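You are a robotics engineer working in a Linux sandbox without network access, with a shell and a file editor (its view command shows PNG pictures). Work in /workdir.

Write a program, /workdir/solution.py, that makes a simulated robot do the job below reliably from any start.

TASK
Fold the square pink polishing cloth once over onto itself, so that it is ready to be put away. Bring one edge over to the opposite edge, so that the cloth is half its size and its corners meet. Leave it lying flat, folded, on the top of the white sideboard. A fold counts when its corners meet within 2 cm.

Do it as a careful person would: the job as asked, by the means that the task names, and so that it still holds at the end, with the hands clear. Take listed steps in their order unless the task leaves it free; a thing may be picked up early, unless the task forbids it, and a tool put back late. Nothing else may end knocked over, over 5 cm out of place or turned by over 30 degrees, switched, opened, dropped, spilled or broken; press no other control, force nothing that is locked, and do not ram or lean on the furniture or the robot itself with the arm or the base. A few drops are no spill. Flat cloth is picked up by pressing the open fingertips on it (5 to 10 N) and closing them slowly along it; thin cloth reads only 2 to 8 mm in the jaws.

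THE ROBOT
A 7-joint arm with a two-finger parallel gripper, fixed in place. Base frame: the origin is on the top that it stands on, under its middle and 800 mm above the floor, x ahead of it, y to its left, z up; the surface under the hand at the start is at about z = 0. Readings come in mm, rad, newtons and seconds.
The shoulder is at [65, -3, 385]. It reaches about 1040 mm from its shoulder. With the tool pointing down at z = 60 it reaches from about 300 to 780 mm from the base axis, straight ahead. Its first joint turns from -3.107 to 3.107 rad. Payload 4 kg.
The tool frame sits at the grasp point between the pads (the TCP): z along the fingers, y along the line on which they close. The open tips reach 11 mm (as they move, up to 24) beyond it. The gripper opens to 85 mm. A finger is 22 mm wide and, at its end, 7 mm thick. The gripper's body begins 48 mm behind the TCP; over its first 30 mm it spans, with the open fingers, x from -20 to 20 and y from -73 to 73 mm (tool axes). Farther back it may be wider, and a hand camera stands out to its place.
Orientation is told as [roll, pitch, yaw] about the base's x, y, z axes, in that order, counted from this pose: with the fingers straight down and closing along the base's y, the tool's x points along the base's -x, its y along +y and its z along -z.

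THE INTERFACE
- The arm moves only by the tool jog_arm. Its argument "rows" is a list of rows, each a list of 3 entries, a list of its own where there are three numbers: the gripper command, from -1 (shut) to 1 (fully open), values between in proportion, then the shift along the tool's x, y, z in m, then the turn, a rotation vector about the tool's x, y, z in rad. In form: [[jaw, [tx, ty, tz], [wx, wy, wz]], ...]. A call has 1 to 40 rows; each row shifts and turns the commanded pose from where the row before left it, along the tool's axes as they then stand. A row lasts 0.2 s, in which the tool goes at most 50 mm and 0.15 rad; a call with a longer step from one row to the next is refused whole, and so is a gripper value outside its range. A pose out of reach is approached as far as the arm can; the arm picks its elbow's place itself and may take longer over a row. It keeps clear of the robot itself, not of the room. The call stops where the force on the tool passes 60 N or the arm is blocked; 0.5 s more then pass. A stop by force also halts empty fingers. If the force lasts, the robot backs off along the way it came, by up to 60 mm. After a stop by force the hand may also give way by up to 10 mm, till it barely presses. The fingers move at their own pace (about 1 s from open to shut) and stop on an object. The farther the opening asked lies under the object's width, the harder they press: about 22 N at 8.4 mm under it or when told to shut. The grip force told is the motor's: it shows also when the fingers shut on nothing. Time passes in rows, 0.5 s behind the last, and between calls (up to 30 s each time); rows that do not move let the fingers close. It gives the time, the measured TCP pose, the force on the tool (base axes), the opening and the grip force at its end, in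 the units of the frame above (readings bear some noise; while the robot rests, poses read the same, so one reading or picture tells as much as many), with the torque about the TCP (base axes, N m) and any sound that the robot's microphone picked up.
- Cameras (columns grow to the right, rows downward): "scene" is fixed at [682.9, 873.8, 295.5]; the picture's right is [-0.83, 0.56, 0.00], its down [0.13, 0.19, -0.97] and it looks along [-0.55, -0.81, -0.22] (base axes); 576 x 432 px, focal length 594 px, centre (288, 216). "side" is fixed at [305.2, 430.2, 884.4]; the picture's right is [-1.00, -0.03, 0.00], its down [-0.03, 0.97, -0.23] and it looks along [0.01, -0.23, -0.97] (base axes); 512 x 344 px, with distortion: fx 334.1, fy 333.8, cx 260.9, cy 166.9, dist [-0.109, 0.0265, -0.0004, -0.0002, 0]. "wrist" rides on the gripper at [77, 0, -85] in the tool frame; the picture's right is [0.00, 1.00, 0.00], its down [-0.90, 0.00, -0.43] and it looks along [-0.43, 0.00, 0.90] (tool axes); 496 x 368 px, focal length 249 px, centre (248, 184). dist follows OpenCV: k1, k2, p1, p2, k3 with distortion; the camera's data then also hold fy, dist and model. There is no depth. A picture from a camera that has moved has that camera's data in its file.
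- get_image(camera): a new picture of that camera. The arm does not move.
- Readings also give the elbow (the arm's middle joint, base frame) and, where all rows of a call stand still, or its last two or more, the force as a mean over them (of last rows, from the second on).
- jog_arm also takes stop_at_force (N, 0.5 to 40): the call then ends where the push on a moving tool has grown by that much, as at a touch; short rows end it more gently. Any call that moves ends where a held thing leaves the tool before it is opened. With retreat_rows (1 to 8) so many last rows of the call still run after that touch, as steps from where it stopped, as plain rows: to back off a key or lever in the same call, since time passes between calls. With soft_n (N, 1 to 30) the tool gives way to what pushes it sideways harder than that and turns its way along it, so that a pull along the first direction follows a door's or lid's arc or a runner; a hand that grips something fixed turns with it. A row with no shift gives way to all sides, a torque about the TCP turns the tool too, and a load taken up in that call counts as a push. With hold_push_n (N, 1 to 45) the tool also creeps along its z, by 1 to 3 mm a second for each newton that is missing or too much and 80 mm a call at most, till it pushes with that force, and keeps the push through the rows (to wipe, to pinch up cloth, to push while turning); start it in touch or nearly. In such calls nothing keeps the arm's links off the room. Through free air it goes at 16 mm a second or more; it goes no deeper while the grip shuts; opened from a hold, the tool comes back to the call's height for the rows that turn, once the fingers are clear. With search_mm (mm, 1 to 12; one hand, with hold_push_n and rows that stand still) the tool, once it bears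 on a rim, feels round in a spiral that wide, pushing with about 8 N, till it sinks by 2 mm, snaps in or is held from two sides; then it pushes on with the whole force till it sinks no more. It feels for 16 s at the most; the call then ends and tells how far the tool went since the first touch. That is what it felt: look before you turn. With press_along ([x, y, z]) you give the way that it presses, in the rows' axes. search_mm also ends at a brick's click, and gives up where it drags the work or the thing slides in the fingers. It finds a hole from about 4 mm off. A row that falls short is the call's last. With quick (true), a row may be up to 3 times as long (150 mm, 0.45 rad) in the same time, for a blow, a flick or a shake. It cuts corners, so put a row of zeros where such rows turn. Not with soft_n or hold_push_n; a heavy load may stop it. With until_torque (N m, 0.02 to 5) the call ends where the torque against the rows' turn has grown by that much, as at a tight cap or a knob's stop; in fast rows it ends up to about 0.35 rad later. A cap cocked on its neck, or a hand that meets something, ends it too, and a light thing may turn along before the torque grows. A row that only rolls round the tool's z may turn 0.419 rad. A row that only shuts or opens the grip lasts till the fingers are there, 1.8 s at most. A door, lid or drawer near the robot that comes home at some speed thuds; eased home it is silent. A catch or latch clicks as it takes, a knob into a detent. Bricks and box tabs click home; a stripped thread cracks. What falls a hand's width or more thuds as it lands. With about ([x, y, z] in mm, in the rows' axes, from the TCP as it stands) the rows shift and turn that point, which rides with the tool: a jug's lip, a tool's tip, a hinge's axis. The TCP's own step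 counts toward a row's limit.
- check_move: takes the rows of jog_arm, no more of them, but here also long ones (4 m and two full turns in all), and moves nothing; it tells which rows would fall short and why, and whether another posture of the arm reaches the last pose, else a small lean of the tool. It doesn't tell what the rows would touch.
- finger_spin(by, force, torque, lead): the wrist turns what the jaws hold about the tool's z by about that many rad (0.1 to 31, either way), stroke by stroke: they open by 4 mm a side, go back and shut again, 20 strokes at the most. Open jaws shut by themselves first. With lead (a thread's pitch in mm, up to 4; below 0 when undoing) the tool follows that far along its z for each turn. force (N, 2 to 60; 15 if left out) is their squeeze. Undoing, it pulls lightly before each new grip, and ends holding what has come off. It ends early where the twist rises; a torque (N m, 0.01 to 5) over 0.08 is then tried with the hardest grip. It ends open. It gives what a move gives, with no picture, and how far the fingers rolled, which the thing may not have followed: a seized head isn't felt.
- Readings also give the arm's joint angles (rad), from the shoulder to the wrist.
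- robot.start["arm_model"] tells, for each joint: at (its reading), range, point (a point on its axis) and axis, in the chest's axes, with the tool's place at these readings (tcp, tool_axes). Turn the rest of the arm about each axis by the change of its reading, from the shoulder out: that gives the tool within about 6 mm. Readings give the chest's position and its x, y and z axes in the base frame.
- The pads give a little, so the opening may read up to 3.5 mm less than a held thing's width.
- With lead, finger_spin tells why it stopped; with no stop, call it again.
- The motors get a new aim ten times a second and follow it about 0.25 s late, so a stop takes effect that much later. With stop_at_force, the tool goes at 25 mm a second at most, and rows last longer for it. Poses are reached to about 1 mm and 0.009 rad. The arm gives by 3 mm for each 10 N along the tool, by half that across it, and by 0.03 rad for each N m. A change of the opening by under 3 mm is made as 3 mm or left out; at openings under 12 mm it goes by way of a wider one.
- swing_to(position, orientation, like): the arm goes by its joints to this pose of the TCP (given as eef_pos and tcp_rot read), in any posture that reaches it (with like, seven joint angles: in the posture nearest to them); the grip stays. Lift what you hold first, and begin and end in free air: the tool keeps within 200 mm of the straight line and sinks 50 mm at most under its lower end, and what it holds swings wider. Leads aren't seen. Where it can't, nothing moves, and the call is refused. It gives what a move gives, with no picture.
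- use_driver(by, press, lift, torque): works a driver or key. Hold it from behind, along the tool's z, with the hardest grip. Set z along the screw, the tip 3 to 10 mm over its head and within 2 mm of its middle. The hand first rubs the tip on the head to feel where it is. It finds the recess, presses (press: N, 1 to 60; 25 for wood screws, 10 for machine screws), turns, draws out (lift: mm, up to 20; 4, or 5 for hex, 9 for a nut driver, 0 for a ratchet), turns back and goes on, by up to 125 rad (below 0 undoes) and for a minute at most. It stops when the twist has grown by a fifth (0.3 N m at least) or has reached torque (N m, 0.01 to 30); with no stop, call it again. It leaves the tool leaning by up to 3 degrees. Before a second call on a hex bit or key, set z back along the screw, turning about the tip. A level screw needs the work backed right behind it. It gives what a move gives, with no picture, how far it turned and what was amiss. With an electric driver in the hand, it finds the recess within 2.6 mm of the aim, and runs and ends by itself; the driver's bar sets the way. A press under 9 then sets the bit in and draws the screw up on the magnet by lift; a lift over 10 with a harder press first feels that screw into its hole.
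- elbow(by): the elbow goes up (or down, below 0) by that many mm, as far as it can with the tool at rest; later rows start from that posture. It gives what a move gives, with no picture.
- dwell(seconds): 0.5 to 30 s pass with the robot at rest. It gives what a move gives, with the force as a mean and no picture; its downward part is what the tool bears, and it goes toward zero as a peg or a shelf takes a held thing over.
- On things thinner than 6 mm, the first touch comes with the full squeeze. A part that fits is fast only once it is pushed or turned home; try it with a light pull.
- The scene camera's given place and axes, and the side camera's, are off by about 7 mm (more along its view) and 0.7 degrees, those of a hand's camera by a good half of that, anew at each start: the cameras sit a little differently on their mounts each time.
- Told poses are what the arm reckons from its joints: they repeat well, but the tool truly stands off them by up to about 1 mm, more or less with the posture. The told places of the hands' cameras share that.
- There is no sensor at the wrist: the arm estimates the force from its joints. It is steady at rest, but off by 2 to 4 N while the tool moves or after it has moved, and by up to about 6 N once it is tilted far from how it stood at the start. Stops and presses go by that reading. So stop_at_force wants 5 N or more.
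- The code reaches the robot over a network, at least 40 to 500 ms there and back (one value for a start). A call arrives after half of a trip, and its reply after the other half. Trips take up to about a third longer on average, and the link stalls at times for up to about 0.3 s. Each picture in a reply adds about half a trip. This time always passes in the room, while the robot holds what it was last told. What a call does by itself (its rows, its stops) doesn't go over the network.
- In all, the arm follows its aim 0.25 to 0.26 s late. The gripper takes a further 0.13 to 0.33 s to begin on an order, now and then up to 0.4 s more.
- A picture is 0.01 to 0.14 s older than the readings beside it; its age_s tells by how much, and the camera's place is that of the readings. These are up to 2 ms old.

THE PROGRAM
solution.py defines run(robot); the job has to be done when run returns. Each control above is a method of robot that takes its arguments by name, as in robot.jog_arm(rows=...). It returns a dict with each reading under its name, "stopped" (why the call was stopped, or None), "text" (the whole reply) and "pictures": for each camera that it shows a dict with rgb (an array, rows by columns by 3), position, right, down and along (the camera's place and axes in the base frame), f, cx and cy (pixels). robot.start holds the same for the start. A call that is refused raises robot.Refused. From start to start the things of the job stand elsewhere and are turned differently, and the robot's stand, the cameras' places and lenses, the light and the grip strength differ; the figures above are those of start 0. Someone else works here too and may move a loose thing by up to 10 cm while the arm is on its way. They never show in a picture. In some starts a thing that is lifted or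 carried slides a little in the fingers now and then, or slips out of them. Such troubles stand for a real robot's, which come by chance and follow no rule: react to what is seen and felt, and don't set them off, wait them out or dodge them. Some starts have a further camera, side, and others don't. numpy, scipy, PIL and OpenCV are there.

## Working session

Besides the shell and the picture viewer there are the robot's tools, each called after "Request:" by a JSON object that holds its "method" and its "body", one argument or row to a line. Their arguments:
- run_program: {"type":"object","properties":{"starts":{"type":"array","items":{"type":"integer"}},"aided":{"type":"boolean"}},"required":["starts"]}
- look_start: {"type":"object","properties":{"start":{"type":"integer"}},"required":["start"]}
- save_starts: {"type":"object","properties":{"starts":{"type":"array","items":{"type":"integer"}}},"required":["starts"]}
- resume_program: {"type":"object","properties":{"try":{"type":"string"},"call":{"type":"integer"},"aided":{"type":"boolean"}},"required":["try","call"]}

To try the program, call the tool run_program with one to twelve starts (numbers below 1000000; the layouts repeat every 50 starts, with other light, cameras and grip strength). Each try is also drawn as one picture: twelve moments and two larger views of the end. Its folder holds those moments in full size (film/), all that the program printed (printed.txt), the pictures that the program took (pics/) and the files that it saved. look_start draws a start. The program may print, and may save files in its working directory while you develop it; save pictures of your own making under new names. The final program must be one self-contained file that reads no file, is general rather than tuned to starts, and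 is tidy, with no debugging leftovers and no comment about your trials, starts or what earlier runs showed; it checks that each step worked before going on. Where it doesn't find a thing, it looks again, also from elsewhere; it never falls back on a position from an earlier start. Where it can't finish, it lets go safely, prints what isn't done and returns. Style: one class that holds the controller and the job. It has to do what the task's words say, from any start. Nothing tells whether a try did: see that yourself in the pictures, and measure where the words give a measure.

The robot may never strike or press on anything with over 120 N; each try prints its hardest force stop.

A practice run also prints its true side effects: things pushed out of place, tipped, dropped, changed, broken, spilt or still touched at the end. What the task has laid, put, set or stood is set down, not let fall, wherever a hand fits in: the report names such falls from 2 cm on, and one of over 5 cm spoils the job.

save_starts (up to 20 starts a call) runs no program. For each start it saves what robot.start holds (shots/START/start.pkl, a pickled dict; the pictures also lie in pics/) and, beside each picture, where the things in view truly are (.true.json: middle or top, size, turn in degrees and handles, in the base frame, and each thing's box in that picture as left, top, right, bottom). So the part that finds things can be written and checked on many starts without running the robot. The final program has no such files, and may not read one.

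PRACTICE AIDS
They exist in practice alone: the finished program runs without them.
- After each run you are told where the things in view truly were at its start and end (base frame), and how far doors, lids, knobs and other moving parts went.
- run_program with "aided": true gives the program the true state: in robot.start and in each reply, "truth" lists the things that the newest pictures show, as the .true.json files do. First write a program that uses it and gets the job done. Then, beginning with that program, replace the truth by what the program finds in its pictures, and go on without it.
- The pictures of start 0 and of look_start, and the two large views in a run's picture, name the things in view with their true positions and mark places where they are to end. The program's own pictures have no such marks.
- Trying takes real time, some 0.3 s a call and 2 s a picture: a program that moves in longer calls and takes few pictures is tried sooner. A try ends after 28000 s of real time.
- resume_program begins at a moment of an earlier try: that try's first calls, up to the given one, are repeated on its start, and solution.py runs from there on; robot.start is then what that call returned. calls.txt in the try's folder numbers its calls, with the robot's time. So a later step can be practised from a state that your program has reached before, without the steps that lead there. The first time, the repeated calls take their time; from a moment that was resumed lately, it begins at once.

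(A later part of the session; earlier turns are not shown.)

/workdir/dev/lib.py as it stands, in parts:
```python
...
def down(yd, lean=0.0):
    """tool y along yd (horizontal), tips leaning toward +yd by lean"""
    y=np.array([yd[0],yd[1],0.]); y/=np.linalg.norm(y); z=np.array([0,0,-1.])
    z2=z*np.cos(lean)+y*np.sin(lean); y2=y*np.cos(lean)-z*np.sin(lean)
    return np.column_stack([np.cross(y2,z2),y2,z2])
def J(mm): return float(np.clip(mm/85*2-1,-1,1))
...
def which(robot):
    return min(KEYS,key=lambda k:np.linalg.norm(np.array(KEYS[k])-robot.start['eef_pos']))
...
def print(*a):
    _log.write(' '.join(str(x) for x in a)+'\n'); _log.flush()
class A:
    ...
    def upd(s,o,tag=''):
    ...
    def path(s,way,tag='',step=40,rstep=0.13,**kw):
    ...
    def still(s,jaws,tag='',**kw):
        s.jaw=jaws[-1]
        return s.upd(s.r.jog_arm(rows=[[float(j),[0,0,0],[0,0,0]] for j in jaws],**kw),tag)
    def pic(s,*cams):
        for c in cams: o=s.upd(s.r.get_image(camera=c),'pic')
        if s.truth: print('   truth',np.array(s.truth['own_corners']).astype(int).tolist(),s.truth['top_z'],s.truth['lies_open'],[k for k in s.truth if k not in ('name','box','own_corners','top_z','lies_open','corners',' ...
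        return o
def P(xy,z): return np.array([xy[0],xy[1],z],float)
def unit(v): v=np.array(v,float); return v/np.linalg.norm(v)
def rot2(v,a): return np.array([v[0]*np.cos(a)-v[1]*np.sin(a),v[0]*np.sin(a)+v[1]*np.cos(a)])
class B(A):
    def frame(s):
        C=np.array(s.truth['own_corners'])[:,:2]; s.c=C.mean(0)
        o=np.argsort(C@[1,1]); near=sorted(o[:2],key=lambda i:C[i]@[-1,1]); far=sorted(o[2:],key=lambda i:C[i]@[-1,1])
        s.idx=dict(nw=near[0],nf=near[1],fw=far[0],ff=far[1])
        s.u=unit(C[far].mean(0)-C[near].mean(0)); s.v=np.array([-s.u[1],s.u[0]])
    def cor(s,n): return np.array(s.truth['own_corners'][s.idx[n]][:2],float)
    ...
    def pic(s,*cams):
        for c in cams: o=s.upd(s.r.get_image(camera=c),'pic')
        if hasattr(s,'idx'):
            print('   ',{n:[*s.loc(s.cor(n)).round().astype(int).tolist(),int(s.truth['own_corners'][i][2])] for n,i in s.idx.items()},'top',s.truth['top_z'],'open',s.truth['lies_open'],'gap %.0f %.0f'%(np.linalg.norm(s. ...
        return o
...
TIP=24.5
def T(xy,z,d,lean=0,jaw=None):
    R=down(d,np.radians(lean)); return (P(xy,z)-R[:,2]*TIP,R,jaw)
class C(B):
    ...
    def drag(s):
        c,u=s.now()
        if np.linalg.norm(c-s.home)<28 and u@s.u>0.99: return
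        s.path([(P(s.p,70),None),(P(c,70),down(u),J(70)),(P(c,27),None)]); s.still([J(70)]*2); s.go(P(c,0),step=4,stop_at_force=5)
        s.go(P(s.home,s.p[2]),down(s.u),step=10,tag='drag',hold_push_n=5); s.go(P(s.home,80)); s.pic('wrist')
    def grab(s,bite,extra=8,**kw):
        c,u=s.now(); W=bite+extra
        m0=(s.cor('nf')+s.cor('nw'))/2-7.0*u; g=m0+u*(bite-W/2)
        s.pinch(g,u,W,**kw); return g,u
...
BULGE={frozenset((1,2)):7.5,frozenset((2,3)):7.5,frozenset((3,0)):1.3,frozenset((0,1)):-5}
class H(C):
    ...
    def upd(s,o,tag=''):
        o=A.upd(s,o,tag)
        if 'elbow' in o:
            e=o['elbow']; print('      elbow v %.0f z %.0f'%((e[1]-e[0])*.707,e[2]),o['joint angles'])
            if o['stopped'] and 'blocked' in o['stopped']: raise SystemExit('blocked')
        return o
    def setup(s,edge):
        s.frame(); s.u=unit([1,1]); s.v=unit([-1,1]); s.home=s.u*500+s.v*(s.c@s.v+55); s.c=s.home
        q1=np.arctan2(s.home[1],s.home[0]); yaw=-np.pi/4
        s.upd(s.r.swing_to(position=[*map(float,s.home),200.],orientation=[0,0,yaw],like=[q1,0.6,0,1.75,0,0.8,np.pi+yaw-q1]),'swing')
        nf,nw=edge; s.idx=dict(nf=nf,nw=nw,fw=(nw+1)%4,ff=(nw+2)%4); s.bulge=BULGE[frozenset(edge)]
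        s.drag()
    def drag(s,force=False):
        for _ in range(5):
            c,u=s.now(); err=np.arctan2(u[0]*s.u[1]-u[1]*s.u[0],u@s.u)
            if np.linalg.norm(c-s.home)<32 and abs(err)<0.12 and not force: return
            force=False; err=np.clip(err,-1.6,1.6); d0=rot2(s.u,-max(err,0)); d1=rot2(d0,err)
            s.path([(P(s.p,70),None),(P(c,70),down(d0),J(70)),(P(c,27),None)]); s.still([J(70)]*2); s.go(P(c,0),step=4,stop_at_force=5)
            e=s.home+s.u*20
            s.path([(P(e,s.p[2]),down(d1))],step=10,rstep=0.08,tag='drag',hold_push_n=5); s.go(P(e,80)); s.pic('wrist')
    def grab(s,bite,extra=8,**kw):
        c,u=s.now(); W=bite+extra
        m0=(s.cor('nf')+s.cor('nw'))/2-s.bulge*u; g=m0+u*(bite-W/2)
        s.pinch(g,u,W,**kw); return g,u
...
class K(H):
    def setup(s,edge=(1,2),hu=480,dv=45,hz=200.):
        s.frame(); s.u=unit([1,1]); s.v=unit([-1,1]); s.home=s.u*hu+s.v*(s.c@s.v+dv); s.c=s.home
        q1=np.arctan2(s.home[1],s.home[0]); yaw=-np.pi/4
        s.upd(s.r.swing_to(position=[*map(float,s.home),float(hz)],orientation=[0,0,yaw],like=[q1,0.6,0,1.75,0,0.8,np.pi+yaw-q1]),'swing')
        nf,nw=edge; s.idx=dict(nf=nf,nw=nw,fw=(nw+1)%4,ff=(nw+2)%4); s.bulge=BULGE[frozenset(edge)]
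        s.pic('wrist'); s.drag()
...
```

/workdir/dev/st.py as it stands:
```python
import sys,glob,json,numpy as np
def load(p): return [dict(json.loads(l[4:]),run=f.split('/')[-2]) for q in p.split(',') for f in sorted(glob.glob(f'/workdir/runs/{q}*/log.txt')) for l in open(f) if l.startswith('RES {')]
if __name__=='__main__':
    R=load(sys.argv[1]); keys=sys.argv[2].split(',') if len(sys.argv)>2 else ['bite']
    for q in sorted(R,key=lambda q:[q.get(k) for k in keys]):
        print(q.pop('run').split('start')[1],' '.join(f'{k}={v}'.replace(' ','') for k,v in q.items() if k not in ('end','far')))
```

```bash
cd /workdir; cat >> dev/lib.py <<'EOF'
def TT(g,u,s,l,h,lean,yaw=0,tilt=0):
    u3=np.array([*u,0]); R=Rot.from_rotvec([0,0,np.radians(yaw)]).as_matrix()@Rot.from_rotvec(u3*np.radians(tilt)).as_matrix()@down(u,-np.radians(lean))
    return (P(g+u*s+rot2(u,np.pi/2)*l,h)-R[:,2]*TIP,R)
def wide(robot,draw,N,edge=(1,2)):
    import zlib
    rng=np.random.default_rng(zlib.crc32(robot.start['pictures']['scene']['rgb'].tobytes())+SEED)
    a=K(robot); k=which(robot); a.setup(edge=edge,hu=480,hz=110); dirty=0
    def rel(n,g,u):
        d=a.cor(n)-g; return [round(float(d@u)),round(float(d@rot2(u,np.pi/2))),int(a.truth['own_corners'][a.idx[n]][2])]
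    for t in range(N):
        q=draw(rng); q.update(k=k,t=t,pre=[a.truth['top_z'],a.truth['lies_open']])
        g,u=a.grab(q['bite'],q.get('extra',8),off=q['off'],n=q.get('n',6),f=q.get('f',7)); q['w']=a.last['width']
        go=lambda pts,**kw:a.path([TT(g,u,*p) for p in pts],**kw)
        go(q['way'],step=8); a.pic('wrist'); q['A']=[rel('nw',g,u),rel('nf',g,u)]
        go([(25,0,20,25),(5,0,16,0),(-15,0,10,-8),(-25,0,5,-8)],step=10); a.still([J(25)]*2); a.go(P(g,60),down(u)); a.pic('wrist')
        a.drag(force=True)
        print('RES',json.dumps(q))
        dirty=dirty+1 if (a.truth['top_z']>14 or a.truth['lies_open']<0.97) else 0
        if dirty>=3: break
EOF
cat > dev/e14.py <<'EOF'
SEED=1
def draw(r):
    U=lambda a,b:round(float(r.uniform(a,b)))
    h1=U(8,32); h2=U(12,36); mx=lambda h:40+0.6*(h-10)
    return dict(bite=U(20,23),off=U(-6,4),way=[[U(-10,15),U(-12,12),h1,U(0,mx(h1)),U(-18,18),U(-22,22)],[U(10,35),U(-12,12),h2,U(30,mx(h2)),U(-18,18),U(-22,22)],[46,0,18,45,0,0]])
def run(robot): wide(robot,draw,36)
EOF
cat dev/lib.py dev/e14.py > solution.py
```

```text
(no output)
```

Request:
{"method": "run_program", "body": {
  "starts": [6,56,106,156,206,256],
  "aided": true
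}}

```text
start 6: the program crashed; ended at 77 s after 42 calls; force stops 0; side effects: polish cloth is still touched; picture: runs/017_start6/film.png
truly, at the start (base frame, mm): polishing cloth middle [439.0, 309.0, 1.0], its own corners [[431.0, 484.0, 1.0], [268.0, 309.0, 1.0], [443.0, 143.0, 1.0], [606.0, 317.0, 1.0]], 100% lying open; sideboard top top [406.0, 301.0, 0.0], turned -135.0 degrees
truly, at the end (base frame, mm): polishing cloth middle [352.0, 291.0, 2.0], its own corners [[344.0, 465.0, 1.0], [187.0, 284.0, 1.0], [353.0, 127.0, 1.0], [519.0, 298.0, 1.0]], 99% lying open; sideboard top top [406.0, 301.0, 0.0], turned -135.0 degrees; top sideboard drawer middle [359.0, 348.0, -170.0], slid to 0.0 (shut 0.0, open 308.0)
truly, parts that move: top sideboard drawer slides from 0 (shut) to 308 (open) mm: 0 at the start, 0 to 0 on the way, 0 at the end; bottom right findings cabinet drawer slides from 0 (shut) to 125 (open) mm: 0 at the start, 0 to 0 on the way, 0 at the end
blocked

start 56: the program crashed; ended at 112 s after 57 calls; force stops 0; side effects: polish cloth is still touched; picture: runs/017_start56/film.png
truly, at the start (base frame, mm): polishing cloth middle [439.0, 309.0, 1.0], its own corners [[431.0, 484.0, 1.0], [268.0, 309.0, 1.0], [443.0, 143.0, 1.0], [606.0, 317.0, 1.0]], 100% lying open; sideboard top top [406.0, 301.0, 0.0], turned -135.0 degrees
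truly, at the end (base frame, mm): polishing cloth middle [354.0, 294.0, 2.0], its own corners [[349.0, 468.0, 1.0], [192.0, 287.0, 1.0], [350.0, 130.0, 2.0], [521.0, 297.0, 1.0]], 98% lying open; sideboard top top [406.0, 301.0, 0.0], turned -135.0 degrees; top sideboard drawer middle [359.0, 348.0, -170.0], slid to 0.0 (shut 0.0, open 308.0)
truly, parts that move: top sideboard drawer slides from 0 (shut) to 308 (open) mm: 0 at the start, 0 to 0 on the way, 0 at the end; third right findings cabinet drawer slides from 0 (shut) to 125 (open) mm: 0 at the start, 0 to 0 on the way, 0 at the end; second right findings cabinet drawer slides from 0 (shut) to 125 (open) mm: 0 at the start, 0 to 0 on the way, 0 at the end; bottom right findings cabinet drawer slides from 0 (shut) to 125 (open) mm: 0 at the start, 0 to 0 on the way, 0 at the end; top right findings cabinet drawer slides from 0 (shut) to 125 (open) mm: 0 at the start, 0 to 0 on the way, 0 at the end; third third findings cabinet drawer slides from 0 (shut) to 125 (open) mm: 0 at the start, 0 to 0 on the way, 0 at the end; bottom third findings cabinet drawer slides from 0 (shut) to 125 (open) mm: 0 at the start, 0 to 0 on the way, 0 at the end
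blocked

start 106: the program crashed; ended at 131 s after 72 calls; force stops 0; side effects: polish cloth is still touched; picture: runs/017_start106/film.png
truly, at the start (base frame, mm): polishing cloth middle [439.0, 309.0, 1.0], its own corners [[431.0, 484.0, 1.0], [268.0, 309.0, 1.0], [443.0, 143.0, 1.0], [606.0, 317.0, 1.0]], 100% lying open; sideboard top top [406.0, 301.0, 0.0], turned -135.0 degrees
truly, at the end (base frame, mm): polishing cloth middle [355.0, 302.0, 4.0], its own corners [[363.0, 475.0, 1.0], [196.0, 303.0, 1.0], [334.0, 142.0, 1.0], [521.0, 291.0, 1.0]], 94% lying open; sideboard top top [406.0, 301.0, 0.0], turned -135.0 degrees; top sideboard drawer middle [359.0, 348.0, -170.0], slid to 0.0 (shut 0.0, open 308.0)
truly, parts that move: top sideboard drawer slides from 0 (shut) to 308 (open) mm: 0 at the start, 0 to 0 on the way, 0 at the end; third right findings cabinet drawer slides from 0 (shut) to 125 (open) mm: 0 at the start, 0 to 0 on the way, 0 at the end; second right findings cabinet drawer slides from 0 (shut) to 125 (open) mm: 0 at the start, 0 to 0 on the way, 0 at the end; bottom right findings cabinet drawer slides from 0 (shut) to 125 (open) mm: 0 at the start, 0 to 0 on the way, 0 at the end; top right findings cabinet drawer slides from 0 (shut) to 125 (open) mm: 0 at the start, 0 to 0 on the way, 0 at the end; middle sideboard drawer slides from 0 (shut) to 308 (open) mm: 0 at the start, 0 to 0 on the way, 0 at the end; top third findings cabinet drawer slides from 0 (shut) to 125 (open) mm: 0 at the start, 0 to 0 on the way, 0 at the end
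blocked

start 156: the program crashed; ended at 154 s after 89 calls; force stops 0; side effects: polish cloth is still touched; picture: runs/017_start156/film.png
truly, at the start (base frame, mm): polishing cloth middle [439.0, 309.0, 1.0], its own corners [[431.0, 484.0, 1.0], [268.0, 309.0, 1.0], [443.0, 143.0, 1.0], [606.0, 317.0, 1.0]], 100% lying open; sideboard top top [406.0, 301.0, 0.0], turned -135.0 degrees; top right findings cabinet drawer middle [700.0, 438.0, 248.0], slid to 0.0 (shut 0.0, open 125.0); second right findings cabinet drawer middle [700.0, 438.0, 175.0], slid to 0.0 (shut 0.0, open 125.0); third right findings cabinet drawer middle [700.0, 438.0, 102.0], slid to 0.0 (shut 0.0, open 125.0); top sideboard drawer middle [359.0, 348.0, -170.0], slid to 0.0 (shut 0.0, open 308.0)
truly, at the end (base frame, mm): polishing cloth middle [348.0, 284.0, 3.0], its own corners [[351.0, 456.0, 1.0], [198.0, 275.0, 1.0], [326.0, 141.0, 1.0], [512.0, 276.0, 1.0]], 90% lying open; sideboard top top [406.0, 301.0, 0.0], turned -135.0 degrees; top sideboard drawer middle [359.0, 348.0, -170.0], slid to 0.0 (shut 0.0, open 308.0); bottom right findings cabinet drawer middle [700.0, 438.0, 29.0], slid to 0.0 (shut 0.0, open 125.0); third right findings cabinet drawer middle [700.0, 438.0, 102.0], slid to 0.0 (shut 0.0, open 125.0); second right findings cabinet drawer middle [700.0, 438.0, 175.0], slid to 0.0 (shut 0.0, open 125.0); middle sideboard drawer middle [359.0, 348.0, -406.0], slid to 0.0 (shut 0.0, open 308.0)
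truly, parts that move: top right findings cabinet drawer slides from 0 (shut) to 125 (open) mm: 0 at the start, 0 to 0 on the way, 0 at the end; second right findings cabinet drawer slides from 0 (shut) to 125 (open) mm: 0 at the start, 0 to 0 on the way, 0 at the end; third right findings cabinet drawer slides from 0 (shut) to 125 (open) mm: 0 at the start, 0 to 0 on the way, 0 at the end; top sideboard drawer slides from 0 (shut) to 308 (open) mm: 0 at the start, 0 to 0 on the way, 0 at the end; bottom right findings cabinet drawer slides from 0 (shut) to 125 (open) mm: 0 at the start, 0 to 0 on the way, 0 at the end; third third findings cabinet drawer slides from 0 (shut) to 125 (open) mm: 0 at the start, 0 to 0 on the way, 0 at the end; second third findings cabinet drawer slides from 0 (shut) to 125 (open) mm: 0 at the start, 0 to 0 on the way, 0 at the end; bottom third findings cabinet drawer slides from 0 (shut) to 125 (open) mm: 0 at the start, 0 to 0 on the way, 0 at the end
blocked

start 206: the program crashed; ended at 19 s after 12 calls; force stops 0; side effects: polish cloth is still touched; picture: runs/017_start206/film.png
truly, at the start (base frame, mm): polishing cloth middle [439.0, 309.0, 1.0], its own corners [[432.0, 484.0, 1.0], [268.0, 309.0, 1.0], [443.0, 142.0, 1.0], [606.0, 317.0, 1.0]], 100% lying open; sideboard top top [406.0, 301.0, 0.0], turned -135.0 degrees
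truly, at the end (base frame, mm): polishing cloth middle [364.0, 297.0, 2.0], its own corners [[360.0, 472.0, 1.0], [207.0, 289.0, 1.0], [359.0, 133.0, 6.0], [530.0, 300.0, 1.0]], 96% lying open; sideboard top top [406.0, 301.0, 0.0], turned -135.0 degrees; bottom right findings cabinet drawer middle [700.0, 438.0, 29.0], slid to 0.0 (shut 0.0, open 125.0); third right findings cabinet drawer middle [700.0, 438.0, 102.0], slid to 0.0 (shut 0.0, open 125.0)
truly, parts that move: top sideboard drawer slides from 0 (shut) to 308 (open) mm: 0 at the start, 0 to 0 on the way, 0 at the end; third right findings cabinet drawer slides from 0 (shut) to 125 (open) mm: 0 at the start, 0 to 0 on the way, 0 at the end; second right findings cabinet drawer slides from 0 (shut) to 125 (open) mm: 0 at the start, 0 to 0 on the way, 0 at the end; bottom right findings cabinet drawer slides from 0 (shut) to 125 (open) mm: 0 at the start, 0 to 0 on the way, 0 at the end; top right findings cabinet drawer slides from 0 (shut) to 125 (open) mm: 0 at the start, 0 to 0 on the way, 0 at the end; third third findings cabinet drawer slides from 0 (shut) to 125 (open) mm: 0 at the start, 0 to 0 on the way, 0 at the end; second third findings cabinet drawer slides from 0 (shut) to 125 (open) mm: 0 at the start, 0 to 0 on the way, 0 at the end; top third findings cabinet drawer slides from 0 (shut) to 125 (open) mm: 0 at the start, 0 to 0 on the way, 0 at the end
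blocked

start 256: the program crashed; ended at 90 s after 57 calls; force stops 0; side effects: polish cloth is still touched; picture: runs/017_start256/film.png
truly, at the start (base frame, mm): polishing cloth middle [439.0, 309.0, 1.0], its own corners [[431.0, 484.0, 1.0], [268.0, 309.0, 1.0], [443.0, 143.0, 1.0], [606.0, 317.0, 1.0]], 100% lying open; sideboard top top [406.0, 301.0, 0.0], turned -135.0 degrees
truly, at the end (base frame, mm): polishing cloth middle [363.0, 296.0, 2.0], its own corners [[351.0, 470.0, 1.0], [203.0, 282.0, 1.0], [366.0, 132.0, 1.0], [529.0, 306.0, 1.0]], 97% lying open; sideboard top top [406.0, 301.0, 0.0], turned -135.0 degrees; bottom right findings cabinet drawer middle [700.0, 438.0, 29.0], slid to 0.0 (shut 0.0, open 125.0)
truly, parts that move: third right findings cabinet drawer slides from 0 (shut) to 125 (open) mm: 0 at the start, 0 to 0 on the way, 0 at the end; second right findings cabinet drawer slides from 0 (shut) to 125 (open) mm: 0 at the start, 0 to 0 on the way, 0 at the end; bottom right findings cabinet drawer slides from 0 (shut) to 125 (open) mm: 0 at the start, 0 to 0 on the way, 0 at the end; top right findings cabinet drawer slides from 0 (shut) to 125 (open) mm: 0 at the start, 0 to 0 on the way, 0 at the end; second third findings cabinet drawer slides from 0 (shut) to 125 (open) mm: 0 at the start, 0 to 0 on the way, 0 at the end; top third findings cabinet drawer slides from 0 (shut) to 125 (open) mm: 0 at the start, 0 to 0 on the way, 0 at the end
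blocked
```

```bash
cd /workdir; cat > dev/an.py <<'EOF'
import sys; sys.path.insert(0,'dev')
from st import *
R=[q for q in load(sys.argv[1]) if q['pre'][1]>0.98]
for q in R:
    if q['t']==0 or min(q['A'][0][0]+q['A'][0][2],q['A'][1][0]+q['A'][1][2])>15: print(q['run'][9:],q['t'],q['bite'],q['off'],q['w'],q['way'][:-1],q['A'])
R=[q for q in R if q['t']>0]
keys=['bite','off']+[n+str(i+1) for i in range(2) for n in ('s','l','h','lean','yaw','tilt')]
ks=sorted({q['run'] for q in R})
X=np.array([[q['bite'],q['off']]+q['way'][0]+q['way'][1]+[q['run']==j for j in ks] for q in R],float); sd=X[:,:len(keys)].std(0)+1e-9; X[:,:len(keys)]=(X[:,:len(keys)]-X[:,:len(keys)].mean(0))/sd
for name,y in (('nw',[q['A'][0][0]+q['A'][0][2] for q in R]),('nf inward',[q['A'][1][1]+q['off'] for q in R]),('nf',[q['A'][1][0]+q['A'][1][2] for q in R])):
    y=np.array(y,float); b,*_=np.linalg.lstsq(X,y,rcond=None); r=y-X@b; se=np.sqrt(np.diag(np.linalg.pinv(X.T@X))*r.var()*len(y)/(len(y)-X.shape[1]))
    print(name,len(y),'mean %.1f'%y.mean(),' '.join(f'{k}:{b[i]:.1f}' for i,k in enumerate(keys)),'se %.1f'%se[2])
EOF
python3 dev/an.py 017
```

```text
106 0 22 -4 1.7 [[-10, 1, 10, 3, -10, 1], [27, -5, 24, 30, 14, 20]] [[64, -111, 3], [-18, 93, 1]]
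156 0 23 1 1.5 [[2, -10, 18, 24, -11, -10], [19, 2, 18, 36, -13, -10]] [[-5, -100, 1], [51, 114, 29]]
256 0 22 1 1.7 [[4, -6, 13, 34, 8, 5], [23, 1, 31, 38, -12, 1]] [[18, -112, 46], [-8, 94, 1]]
56 0 23 2 1.9 [[5, -5, 16, 9, -6, -18], [24, 10, 25, 31, 16, 21]] [[-1, -107, 32], [-1, 96, 1]]
6 0 22 -3 2.0 [[9, 7, 16, 13, -3, -8], [27, -3, 25, 42, 9, -3]] [[20, -110, 43], [19, 114, 45]]
6 1 20 -2 2.0 [[-5, -6, 27, 41, -6, -9], [29, -6, 16, 30, 3, -17]] [[88, -105, 2], [19, 112, 43]]
nw 12 mean 31.3 bite:6.9 off:-4.4 s1:-8.7 l1:-17.2 h1:17.2 lean1:13.7 yaw1:-3.1 tilt1:-3.0 s2:4.5 l2:-6.5 h2:-8.4 lean2:-2.4 yaw2:-16.8 tilt2:2.4 se nan
nf inward 12 mean 94.3 bite:2.3 off:-0.6 s1:-11.6 l1:-12.9 h1:3.7 lean1:19.5 yaw1:1.7 tilt1:-6.3 s2:-8.2 l2:3.6 h2:-4.6 lean2:-13.9 yaw2:-9.7 tilt2:-1.8 se nan
nf 12 mean -1.1 bite:-4.8 off:-3.8 s1:-8.6 l1:-5.6 h1:-0.9 lean1:6.3 yaw1:-4.2 tilt1:0.7 s2:-4.2 l2:-3.2 h2:-4.1 lean2:-9.8 yaw2:-3.8 tilt2:2.5 se nan/workdir/dev/an.py:11: RuntimeWarning: invalid value encountered in sqrt
  y=np.array(y,float); b,*_=np.linalg.lstsq(X,y,rcond=None); r=y-X@b; se=np.sqrt(np.diag(np.linalg.pinv(X.T@X))*r.var()*len(y)/(len(y)-X.shape[1]))
```

```bash
cd /workdir; for r in 6 206 256 56; do tail -6 runs/017_start$r/log.txt | cut -c1-330; echo; done; python3 - <<'EOF'
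import pickle
s=pickle.load(open('/workdir/shots/6/start.pkl','rb')); print(s['arm_model'])
EOF
```

```text
touch t 71.1 p [281.4, 224.7, 24.8] rot [0.0, -0.004, -0.79] F [-1.4, 0.7, 1.3] w 29.2 g 0.1 stop stopped in row 5: the force on the tool changed by as much as was asked; the commanded pose now lies on the row's line, as far along as the tool got []
      elbow v -40 z 648 [0.81, 0.894, 0.023, 2.288, 0.346, -0.044, 1.21]
close t 75.0 p [282.6, 226.9, 25.0] rot [0.002, -0.004, -0.784] F [0.3, 1.8, 7.1] w 1.6 g 38.2 stop None []
      elbow v -40 z 649 [0.81, 0.892, 0.021, 2.283, 0.351, -0.038, 1.211]
 t 76.6 p [285.4, 220.6, 31.7] rot [-0.258, 0.28, -0.794] F [-3.4, 2.2, 2.3] w 1.6 g 37.4 stop stopped in row 5: the arm was blocked (upper arm on something outside); the commanded pose is now the measured one []
      elbow v -233 z 602 [0.244, 1.035, -0.464, 1.983, 0.374, 0.538, 1.468]

touch t 13.4 p [290.9, 221.7, 24.8] rot [0.0, -0.002, -0.782] F [0.5, -0.4, 1.3] w 30.1 g 0.0 stop stopped in row 5: the force on the tool changed by as much as was asked; the commanded pose now lies on the row's line, as far along as the tool got []
      elbow v -53 z 649 [0.771, 0.892, 0.012, 2.272, 0.305, -0.024, 1.29]
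close t 17.7 p [291.4, 222.3, 25.2] rot [0.007, 0.002, -0.784] F [1.4, 0.7, 7.3] w 1.6 g 40.1 stop None []
      elbow v -53 z 649 [0.77, 0.892, 0.012, 2.278, 0.309, -0.037, 1.288]
 t 19.3 p [308.7, 223.7, 43.3] rot [-0.042, 0.258, -0.6] F [0.9, -3.0, 0.9] w 1.6 g 39.5 stop stopped in row 5: the arm was blocked (upper arm on something outside); the commanded pose is now the measured one []
      elbow v -233 z 631 [0.211, 0.953, -0.449, 2.093, 0.461, 0.339, 1.587]

touch t 84.6 p [282.3, 226.8, 25.2] rot [-0.002, -0.003, -0.78] F [0.2, 0.1, 1.3] w 28.8 g 0.1 stop stopped in row 5: the force on the tool changed by as much as was asked; the commanded pose now lies on the row's line, as far along as the tool got []
      elbow v -42 z 649 [0.805, 0.892, 0.014, 2.279, 0.218, -0.03, 1.346]
close t 88.0 p [283.2, 227.7, 25.4] rot [0.002, -0.002, -0.782] F [1.3, 0.2, 5.3] w 1.7 g 29.9 stop None []
      elbow v -42 z 649 [0.803, 0.892, 0.012, 2.279, 0.22, -0.031, 1.344]
 t 89.8 p [302.8, 225.5, 34.4] rot [-0.454, 0.3, -0.981] F [-1.8, -2.5, -2.1] w 1.7 g 29.4 stop stopped in row 7: the arm was blocked (upper arm on something outside); the commanded pose is now the measured one []
      elbow v -233 z 579 [0.264, 1.098, -0.398, 1.765, 0.147, 0.812, 1.562]

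touch t 105.3 p [285.8, 225.1, 24.6] rot [-0.002, 0.002, -0.789] F [-0.6, 0.1, 0.9] w 31.6 g 0.1 stop stopped in row 5: the force on the tool changed by as much as was asked; the commanded pose now lies on the row's line, as far along as the tool got []
      elbow v -44 z 648 [0.796, 0.894, 0.023, 2.276, 0.646, -0.031, 0.925]
close t 109.6 p [285.2, 225.6, 25.0] rot [0.007, -0.007, -0.789] F [1.3, 0.1, 8.1] w 1.9 g 15.9 stop None []
      elbow v -34 z 649 [0.827, 0.892, 0.049, 2.285, 0.637, -0.052, 0.92]
 t 111.4 p [289.6, 224.5, 37.2] rot [-0.211, 0.248, -0.777] F [-0.1, -2.5, -0.2] w 1.9 g 15.8 stop stopped in row 5: the arm was blocked (upper arm on something outside); the commanded pose is now the measured one []
      elbow v -234 z 610 [0.234, 1.012, -0.504, 2.018, 0.496, 0.504, 1.342]

{'at': [1.29189, 0.64612, -0.08971, 1.43239, 0.06126, 1.06552, 1.74847], 'range': [[-3.05433, 3.05433], [-2.19911, 2.19911], [-3.05433, 3.05433], [0.03491, 2.53073], [-3.05433, 3.05433], [-2.04204, 2.04204], [-3.05433, 3.05433]], 'point': [[60.0, 0.0, -128.3], [65.2, -1.5, 0.0], [106.2, 118.5, 168.0], [134.8, 241.6, 336.3], [160.8, 422.5, 235.9], [176.9, 513.8, 184.6], [176.7, 513.9, 17.2]], 'axis': [[0.0, 0.0, 1.0], [-0.9614, 0.2753, 0.0], [-0.1657, -0.5788, -0.7984], [-0.9772, 0.2054, 0.0539], [-0.1544, -0.8615, 0.4837], [-0.9843, 0.1766, 0.0004], [0.0003, -0.0005, 1.0]], 'slides': [False, False, False, False, False, False, False], 'tcp': [176.7, 514.0, -124.9], 'tool_axes': [[-1.0, -0.0001, 0.0003], [-0.0001, 1.0, 0.0005], [-0.0003, 0.0005, -1.0]]}
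```

```bash
cd /workdir; for f in runs/012_start*/log.txt runs/016_start*/log.txt; do grep elbow $f | awk '{print $3}' | sort -n | head -1; done | tr '\n' ' '; cat >> dev/lib.py <<'EOF'
_down=down
class Wf(K):
    """fold from the back toward the front, camera on the far side"""
    def setup(s,edge=(2,3),dv=25,hz=110.,hu=None):
        global down
        down=lambda yd,lean=0.0:_down(yd,lean)@np.diag([-1.,-1,1])
        s.frame(); U=unit([1,1]); s.u=unit([-1,1]); s.v=-U; s.home=s.c+s.u*dv
        if hu: s.home=s.home+U*(hu-s.home@U)
        s.c=s.home
        q1=np.arctan2(s.home[1],s.home[0]); yaw=-3*np.pi/4
        s.upd(s.r.swing_to(position=[*map(float,s.home),float(hz)],orientation=[0,0,yaw],like=[q1,0.6,0,1.75,0,0.8,np.pi+yaw-q1]),'swing')
        nf,nw=edge; s.idx=dict(nf=nf,nw=nw,fw=(nw+1)%4,ff=(nw+2)%4); s.bulge=BULGE[frozenset(edge)]
        s.pic('wrist'); s.drag()
def wide2(robot,draw,N,edge=(2,3)):
    import zlib
    rng=np.random.default_rng(zlib.crc32(robot.start['pictures']['scene']['rgb'].tobytes())+SEED)
    a=Wf(robot); k=which(robot); a.setup(edge=edge,dv=50); dirty=0
    def rel(n,g,u):
        d=a.cor(n)-g; return [round(float(d@u)),-round(float(d@rot2(u,np.pi/2))),int(a.truth['own_corners'][a.idx[n]][2])]
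    for t in range(N):
        q=draw(rng); q.update(k=k,t=t,pre=[a.truth['top_z'],a.truth['lies_open']])
        g,u=a.grab(q['bite'],q.get('extra',8),off=-q['off'],n=q.get('n',6),f=q.get('f',7)); q['w']=a.last['width']
        go=lambda pts,**kw:a.path([TT(g,u,*(np.array(list(p)+[0,0])[:6]*[1,-1,1,1,-1,-1])) for p in pts],**kw)
        go(q['way'],step=8); a.pic('wrist'); q['A']=[rel('nf',g,u),rel('nw',g,u)]
        go([(25,0,20,25),(5,0,16,0),(-15,0,10,-8),(-25,0,5,-8)],step=10); a.still([J(25)]*2); a.go(P(g,60),down(u)); a.pic('wrist')
        a.drag(force=True)
        print('RES',json.dumps(q))
        dirty=dirty+1 if (a.truth['top_z']>14 or a.truth['lies_open']<0.97) else 0
        if dirty>=3: break
EOF
sed -i 's/wide(robot/wide2(robot/' dev/e14.py; cat dev/lib.py dev/e14.py > solution.py
```

```text
-85 -81 -83 -171 -81 -50 -78 -47 -81 -217 -81 -76 -156 -154 -158 -225 -158 -153 -152 -151 -149 -216 -153 -217 
```

Request:
{"method": "run_program", "body": {
  "starts": [6,56,106,156],
  "aided": true
}}

```text
start 6: the program crashed; ended at 186 s after 104 calls; force stops 0; side effects: polish cloth is still touched; picture: runs/018_start6/film.png
truly, at the start (base frame, mm): polishing cloth middle [439.0, 309.0, 1.0], its own corners [[431.0, 484.0, 1.0], [268.0, 309.0, 1.0], [443.0, 143.0, 1.0], [606.0, 317.0, 1.0]], 100% lying open; sideboard top top [406.0, 301.0, 0.0], turned -135.0 degrees
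truly, at the end (base frame, mm): polishing cloth middle [432.0, 321.0, 2.0], its own corners [[425.0, 495.0, 1.0], [263.0, 319.0, 1.0], [443.0, 160.0, 1.0], [596.0, 324.0, 1.0]], 98% lying open; sideboard top top [406.0, 301.0, 0.0], turned -135.0 degrees; top sideboard drawer middle [359.0, 348.0, -170.0], slid to 0.0 (shut 0.0, open 308.0)
truly, parts that move: top sideboard drawer slides from 0 (shut) to 308 (open) mm: 0 at the start, 0 to 0 on the way, 0 at the end; bottom right findings cabinet drawer slides from 0 (shut) to 125 (open) mm: 0 at the start, 0 to 0 on the way, 0 at the end
blocked

start 56: the program crashed; ended at 771 s after 419 calls; force stops 0; side effects: polish cloth is still touched; picture: runs/018_start56/film.png
truly, at the start (base frame, mm): polishing cloth middle [439.0, 309.0, 1.0], its own corners [[431.0, 484.0, 1.0], [268.0, 309.0, 1.0], [443.0, 143.0, 1.0], [606.0, 317.0, 1.0]], 100% lying open; sideboard top top [406.0, 301.0, 0.0], turned -135.0 degrees
truly, at the end (base frame, mm): polishing cloth middle [427.0, 327.0, 2.0], its own corners [[423.0, 500.0, 1.0], [259.0, 326.0, 1.0], [440.0, 168.0, 1.0], [586.0, 324.0, 1.0]], 96% lying open; sideboard top top [406.0, 301.0, 0.0], turned -135.0 degrees; top sideboard drawer middle [359.0, 348.0, -170.0], slid to 0.0 (shut 0.0, open 308.0); bottom right findings cabinet drawer middle [700.0, 438.0, 29.0], slid to 0.0 (shut 0.0, open 125.0); third right findings cabinet drawer middle [700.0, 438.0, 102.0], slid to 0.0 (shut 0.0, open 125.0); second right findings cabinet drawer middle [700.0, 438.0, 175.0], slid to 0.0 (shut 0.0, open 125.0); top right findings cabinet drawer middle [700.0, 438.0, 248.0], slid to 0.0 (shut 0.0, open 125.0); bottom third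 findings cabinet drawer middle [768.0, 507.0, 29.0], slid to 0.0 (shut 0.0, open 125.0); third third findings cabinet drawer middle [768.0, 507.0, 102.0], slid to 0.0 (shut 0.0, open 125.0)
truly, parts that move: top sideboard drawer slides from 0 (shut) to 308 (open) mm: 0 at the start, 0 to 0 on the way, 0 at the end; third right findings cabinet drawer slides from 0 (shut) to 125 (open) mm: 0 at the start, 0 to 0 on the way, 0 at the end; second right findings cabinet drawer slides from 0 (shut) to 125 (open) mm: 0 at the start, 0 to 0 on the way, 0 at the end; bottom right findings cabinet drawer slides from 0 (shut) to 125 (open) mm: 0 at the start, 0 to 0 on the way, 0 at the end; top right findings cabinet drawer slides from 0 (shut) to 125 (open) mm: 0 at the start, 0 to 0 on the way, 0 at the end; third third findings cabinet drawer slides from 0 (shut) to 125 (open) mm: 0 at the start, 0 to 0 on the way, 0 at the end; bottom third findings cabinet drawer slides from 0 (shut) to 125 (open) mm: 0 at the start, 0 to 0 on the way, 0 at the end
blocked

start 106: the program crashed; ended at 948 s after 509 calls; force stops 0; side effects: polish cloth is still touched; picture: runs/018_start106/film.png
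truly, at the start (base frame, mm): polishing cloth middle [439.0, 309.0, 1.0], its own corners [[431.0, 484.0, 1.0], [268.0, 309.0, 1.0], [443.0, 143.0, 1.0], [606.0, 317.0, 1.0]], 100% lying open; sideboard top top [406.0, 301.0, 0.0], turned -135.0 degrees
truly, at the end (base frame, mm): polishing cloth middle [421.0, 331.0, 2.0], its own corners [[417.0, 503.0, 1.0], [253.0, 329.0, 1.0], [381.0, 232.0, 1.0], [581.0, 326.0, 1.0]], 91% lying open; sideboard top top [406.0, 301.0, 0.0], turned -135.0 degrees; top sideboard drawer middle [359.0, 348.0, -170.0], slid to 0.0 (shut 0.0, open 308.0); bottom right findings cabinet drawer middle [700.0, 438.0, 29.0], slid to 0.0 (shut 0.0, open 125.0); third right findings cabinet drawer middle [700.0, 438.0, 102.0], slid to 0.0 (shut 0.0, open 125.0); second right findings cabinet drawer middle [700.0, 438.0, 175.0], slid to 0.0 (shut 0.0, open 125.0); top right findings cabinet drawer middle [700.0, 438.0, 248.0], slid to 0.0 (shut 0.0, open 125.0); top third findings cabinet drawer middle [768.0, 507.0, 248.0], slid to 0.0 (shut 0.0, open 125.0)
truly, parts that move: top sideboard drawer slides from 0 (shut) to 308 (open) mm: 0 at the start, 0 to 0 on the way, 0 at the end; third right findings cabinet drawer slides from 0 (shut) to 125 (open) mm: 0 at the start, 0 to 0 on the way, 0 at the end; second right findings cabinet drawer slides from 0 (shut) to 125 (open) mm: 0 at the start, 0 to 0 on the way, 0 at the end; bottom right findings cabinet drawer slides from 0 (shut) to 125 (open) mm: 0 at the start, 0 to 0 on the way, 0 at the end; top right findings cabinet drawer slides from 0 (shut) to 125 (open) mm: 0 at the start, 0 to 0 on the way, 0 at the end; top third findings cabinet drawer slides from 0 (shut) to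 125 (open) mm: 0 at the start, 0 to 0 on the way, 0 at the end; middle sideboard drawer slides from 0 (shut) to 308 (open) mm: 0 at the start, 0 to 0 on the way, 0 at the end
blocked

start 156: the program ran to its end; ended at 153 s after 82 calls; force stops 0; side effects: none; picture: runs/018_start156/film.png
truly, at the start (base frame, mm): polishing cloth middle [439.0, 309.0, 1.0], its own corners [[431.0, 484.0, 1.0], [268.0, 309.0, 1.0], [443.0, 143.0, 1.0], [606.0, 317.0, 1.0]], 100% lying open; sideboard top top [406.0, 301.0, 0.0], turned -135.0 degrees; top right findings cabinet drawer middle [700.0, 438.0, 248.0], slid to 0.0 (shut 0.0, open 125.0); second right findings cabinet drawer middle [700.0, 438.0, 175.0], slid to 0.0 (shut 0.0, open 125.0); third right findings cabinet drawer middle [700.0, 438.0, 102.0], slid to 0.0 (shut 0.0, open 125.0); top sideboard drawer middle [359.0, 348.0, -170.0], slid to 0.0 (shut 0.0, open 308.0)
truly, at the end (base frame, mm): polishing cloth middle [434.0, 330.0, 2.0], its own corners [[415.0, 502.0, 1.0], [268.0, 314.0, 1.0], [459.0, 169.0, 1.0], [502.0, 378.0, 2.0]], 93% lying open; sideboard top top [406.0, 301.0, 0.0], turned -135.0 degrees; top sideboard drawer middle [359.0, 348.0, -170.0], slid to 0.0 (shut 0.0, open 308.0); third right findings cabinet drawer middle [700.0, 438.0, 102.0], slid to 0.0 (shut 0.0, open 125.0); bottom right findings cabinet drawer middle [700.0, 438.0, 29.0], slid to 0.0 (shut 0.0, open 125.0); second right findings cabinet drawer middle [700.0, 438.0, 175.0], slid to 0.0 (shut 0.0, open 125.0); top right findings cabinet drawer middle [700.0, 438.0, 248.0], slid to 0.0 (shut 0.0, open 125.0); third third findings cabinet drawer middle [768.0, 507.0, 102.0],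 slid to 0.0 (shut 0.0, open 125.0); bottom third findings cabinet drawer middle [768.0, 507.0, 29.0], slid to 0.0 (shut 0.0, open 125.0); second third findings cabinet drawer middle [768.0, 507.0, 175.0], slid to 0.0 (shut 0.0, open 125.0); top third findings cabinet drawer middle [768.0, 507.0, 248.0], slid to 0.0 (shut 0.0, open 125.0)
truly, parts that move: top right findings cabinet drawer slides from 0 (shut) to 125 (open) mm: 0 at the start, 0 to 0 on the way, 0 at the end; second right findings cabinet drawer slides from 0 (shut) to 125 (open) mm: 0 at the start, 0 to 0 on the way, 0 at the end; third right findings cabinet drawer slides from 0 (shut) to 125 (open) mm: 0 at the start, 0 to 0 on the way, 0 at the end; top sideboard drawer slides from 0 (shut) to 308 (open) mm: 0 at the start, 0 to 0 on the way, 0 at the end; bottom right findings cabinet drawer slides from 0 (shut) to 125 (open) mm: 0 at the start, 0 to 0 on the way, 0 at the end; third third findings cabinet drawer slides from 0 (shut) to 125 (open) mm: 0 at the start, 0 to 0 on the way, 0 at the end; second third findings cabinet drawer slides from 0 (shut) to 125 (open) mm: 0 at the start, 0 to 0 on the way, 0 at the end; bottom third findings cabinet drawer slides from 0 (shut) to 125 (open) mm: 0 at the start, 0 to 0 on the way, 0 at the end
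```

```bash
cd /workdir; python3 dev/an.py 018; for f in runs/018_start*/log.txt; do grep elbow $f | awk '{print $3}' | sort -n | head -1; done; grep -A1 -m3 -E "^(close|swing)" runs/018_start6/log.txt | cut -c1-200
```

```text
106 0 22 -4 1.7 [[-10, 1, 10, 3, -10, 1], [27, -5, 24, 30, 14, 20]] [[61, -110, 2], [-12, 96, 1]]
156 0 23 1 1.5 [[2, -10, 18, 24, -11, -10], [19, 2, 18, 36, -13, -10]] [[67, -115, 1], [34, 112, 36]]
156 1 22 4 1.5 [[3, -4, 11, 7, -9, 5], [33, -1, 16, 35, 12, -17]] [[63, -118, 10], [8, 102, 30]]
156 2 21 -1 2.0 [[-3, 9, 28, 1, 6, 8], [29, 4, 32, 33, 6, -18]] [[57, -113, 2], [78, 107, 1]]
56 0 23 2 1.9 [[5, -5, 16, 9, -6, -18], [24, 10, 25, 31, 16, 21]] [[-12, -97, 11], [-4, 93, 6]]
6 0 22 -3 1.6 [[9, 7, 16, 13, -3, -8], [27, -3, 25, 42, 9, -3]] [[-9, -94, 11], [-6, 100, 8]]
nw 65 mean 40.4 bite:1.7 off:-0.1 s1:1.4 l1:-5.9 h1:2.1 lean1:-0.3 yaw1:-0.2 tilt1:1.4 s2:0.7 l2:-8.2 h2:0.6 lean2:1.4 yaw2:1.2 tilt2:-2.0 se 1.5
nf inward 65 mean 91.9 bite:-0.1 off:-0.7 s1:2.0 l1:0.7 h1:-0.6 lean1:0.1 yaw1:-0.4 tilt1:-0.4 s2:0.4 l2:2.6 h2:-0.3 lean2:0.4 yaw2:-0.4 tilt2:-0.2 se 0.3
nf 65 mean -2.7 bite:-0.3 off:-0.7 s1:1.8 l1:0.9 h1:-0.1 lean1:-0.4 yaw1:-0.2 tilt1:-0.3 s2:-0.0 l2:2.9 h2:0.9 lean2:0.5 yaw2:-0.8 tilt2:-0.7 se 0.7
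-233
-232
-233
-229
swing t 5.7 p [401.3, 348.6, 110.1] rot [-0.002, 0.0, -2.356] F [-0.1, 1.1, 1.3] w 85.2 g 0.0 stop None []
      elbow v -32 z 675 [0.834, 0.808, 0.068, 1.712, -0.086, 0.623, 0.066]
--
close t 21.6 p [486.8, 261.1, 25.1] rot [-0.002, 0.0, -2.363] F [-2.0, -1.2, 6.9] w 1.6 g 37.4 stop None []
      elbow v -127 z 613 [0.559, 0.998, 0.023, 1.658, -0.044, 0.487, 0.271]
--
close t 49.8 p [489.2, 263.0, 25.0] rot [-0.006, 0.004, -2.351] F [-2.3, -0.1, 8.3] w 1.6 g 37.9 stop None []
      elbow v -142 z 611 [0.515, 1.004, -0.045, 1.648, 0.068, 0.49, 0.192]
```

```bash
cd /workdir; cat >> dev/lib.py <<'EOF'
def small(robot,draw,N,edge=(1,2),hu=565,dv=80):
    import zlib
    rng=np.random.default_rng(zlib.crc32(robot.start['pictures']['scene']['rgb'].tobytes())+SEED)
    a=K(robot); a.setup(edge=edge,hu=hu,dv=dv,hz=110)
    def rel(n,g,u):
        d=a.cor(n)-g; return [round(float(d@u)),round(float(d@rot2(u,np.pi/2))),int(a.truth['own_corners'][a.idx[n]][2])]
    bite=round(rng.uniform(20,23),1); off=round(rng.uniform(-4,4),1)
    g,u=a.grab(bite,8,off=off,n=8,f=6); w=a.last['width']; a.pic('wrist')
    for t in range(N):
        q=draw(rng,t); u=unit(rot2(a.cor('ff')-a.cor('fw'),-np.pi/2)); q.update(t=t,bite=bite,off=off,w=w,pre=[rel('nw',g,u),rel('nf',g,u),a.truth['top_z']])
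        go=lambda pts,**kw:a.path([TT(g,u,*p) for p in pts],step=8,**kw)
        go(q['way']); a.pic('wrist'); q['A']=[rel('nw',g,u),rel('nf',g,u)]; q['far']=rel('ff',g,u)[0]
        go(q['way'][-2::-1]+[(0,0,1.5,0)]); a.pic('wrist')
        print('RES',json.dumps(q))
        if a.last['elbow'][1]-a.last['elbow'][0]<-130: a.upd(a.r.elbow(by=100),'elbow')
    a.still([J(25)]*2); a.go(P(g,60),down(u))
EOF
cat > dev/e15.py <<'EOF'
SEED=1
def draw(r,t):
    U=lambda a,b:round(float(r.uniform(a,b)))
    if t%8==0: return dict(way=[[8,0,12,20,0,0],[18,0,13,29,0,0]],base=1)
    h=U(9,26); e=[U(0,22),U(-10,10),h,U(15,40+0.5*(h-10)),U(-14,14),U(-16,16)]
    return dict(way=[[round(x*r.uniform(0.1,0.9)+(3 if i==2 else 0),1) for i,x in enumerate(e)],e],base=0)
def run(robot): small(robot,draw,49)
EOF
cat dev/lib.py dev/e15.py > solution.py
```

```text
(no output)
```

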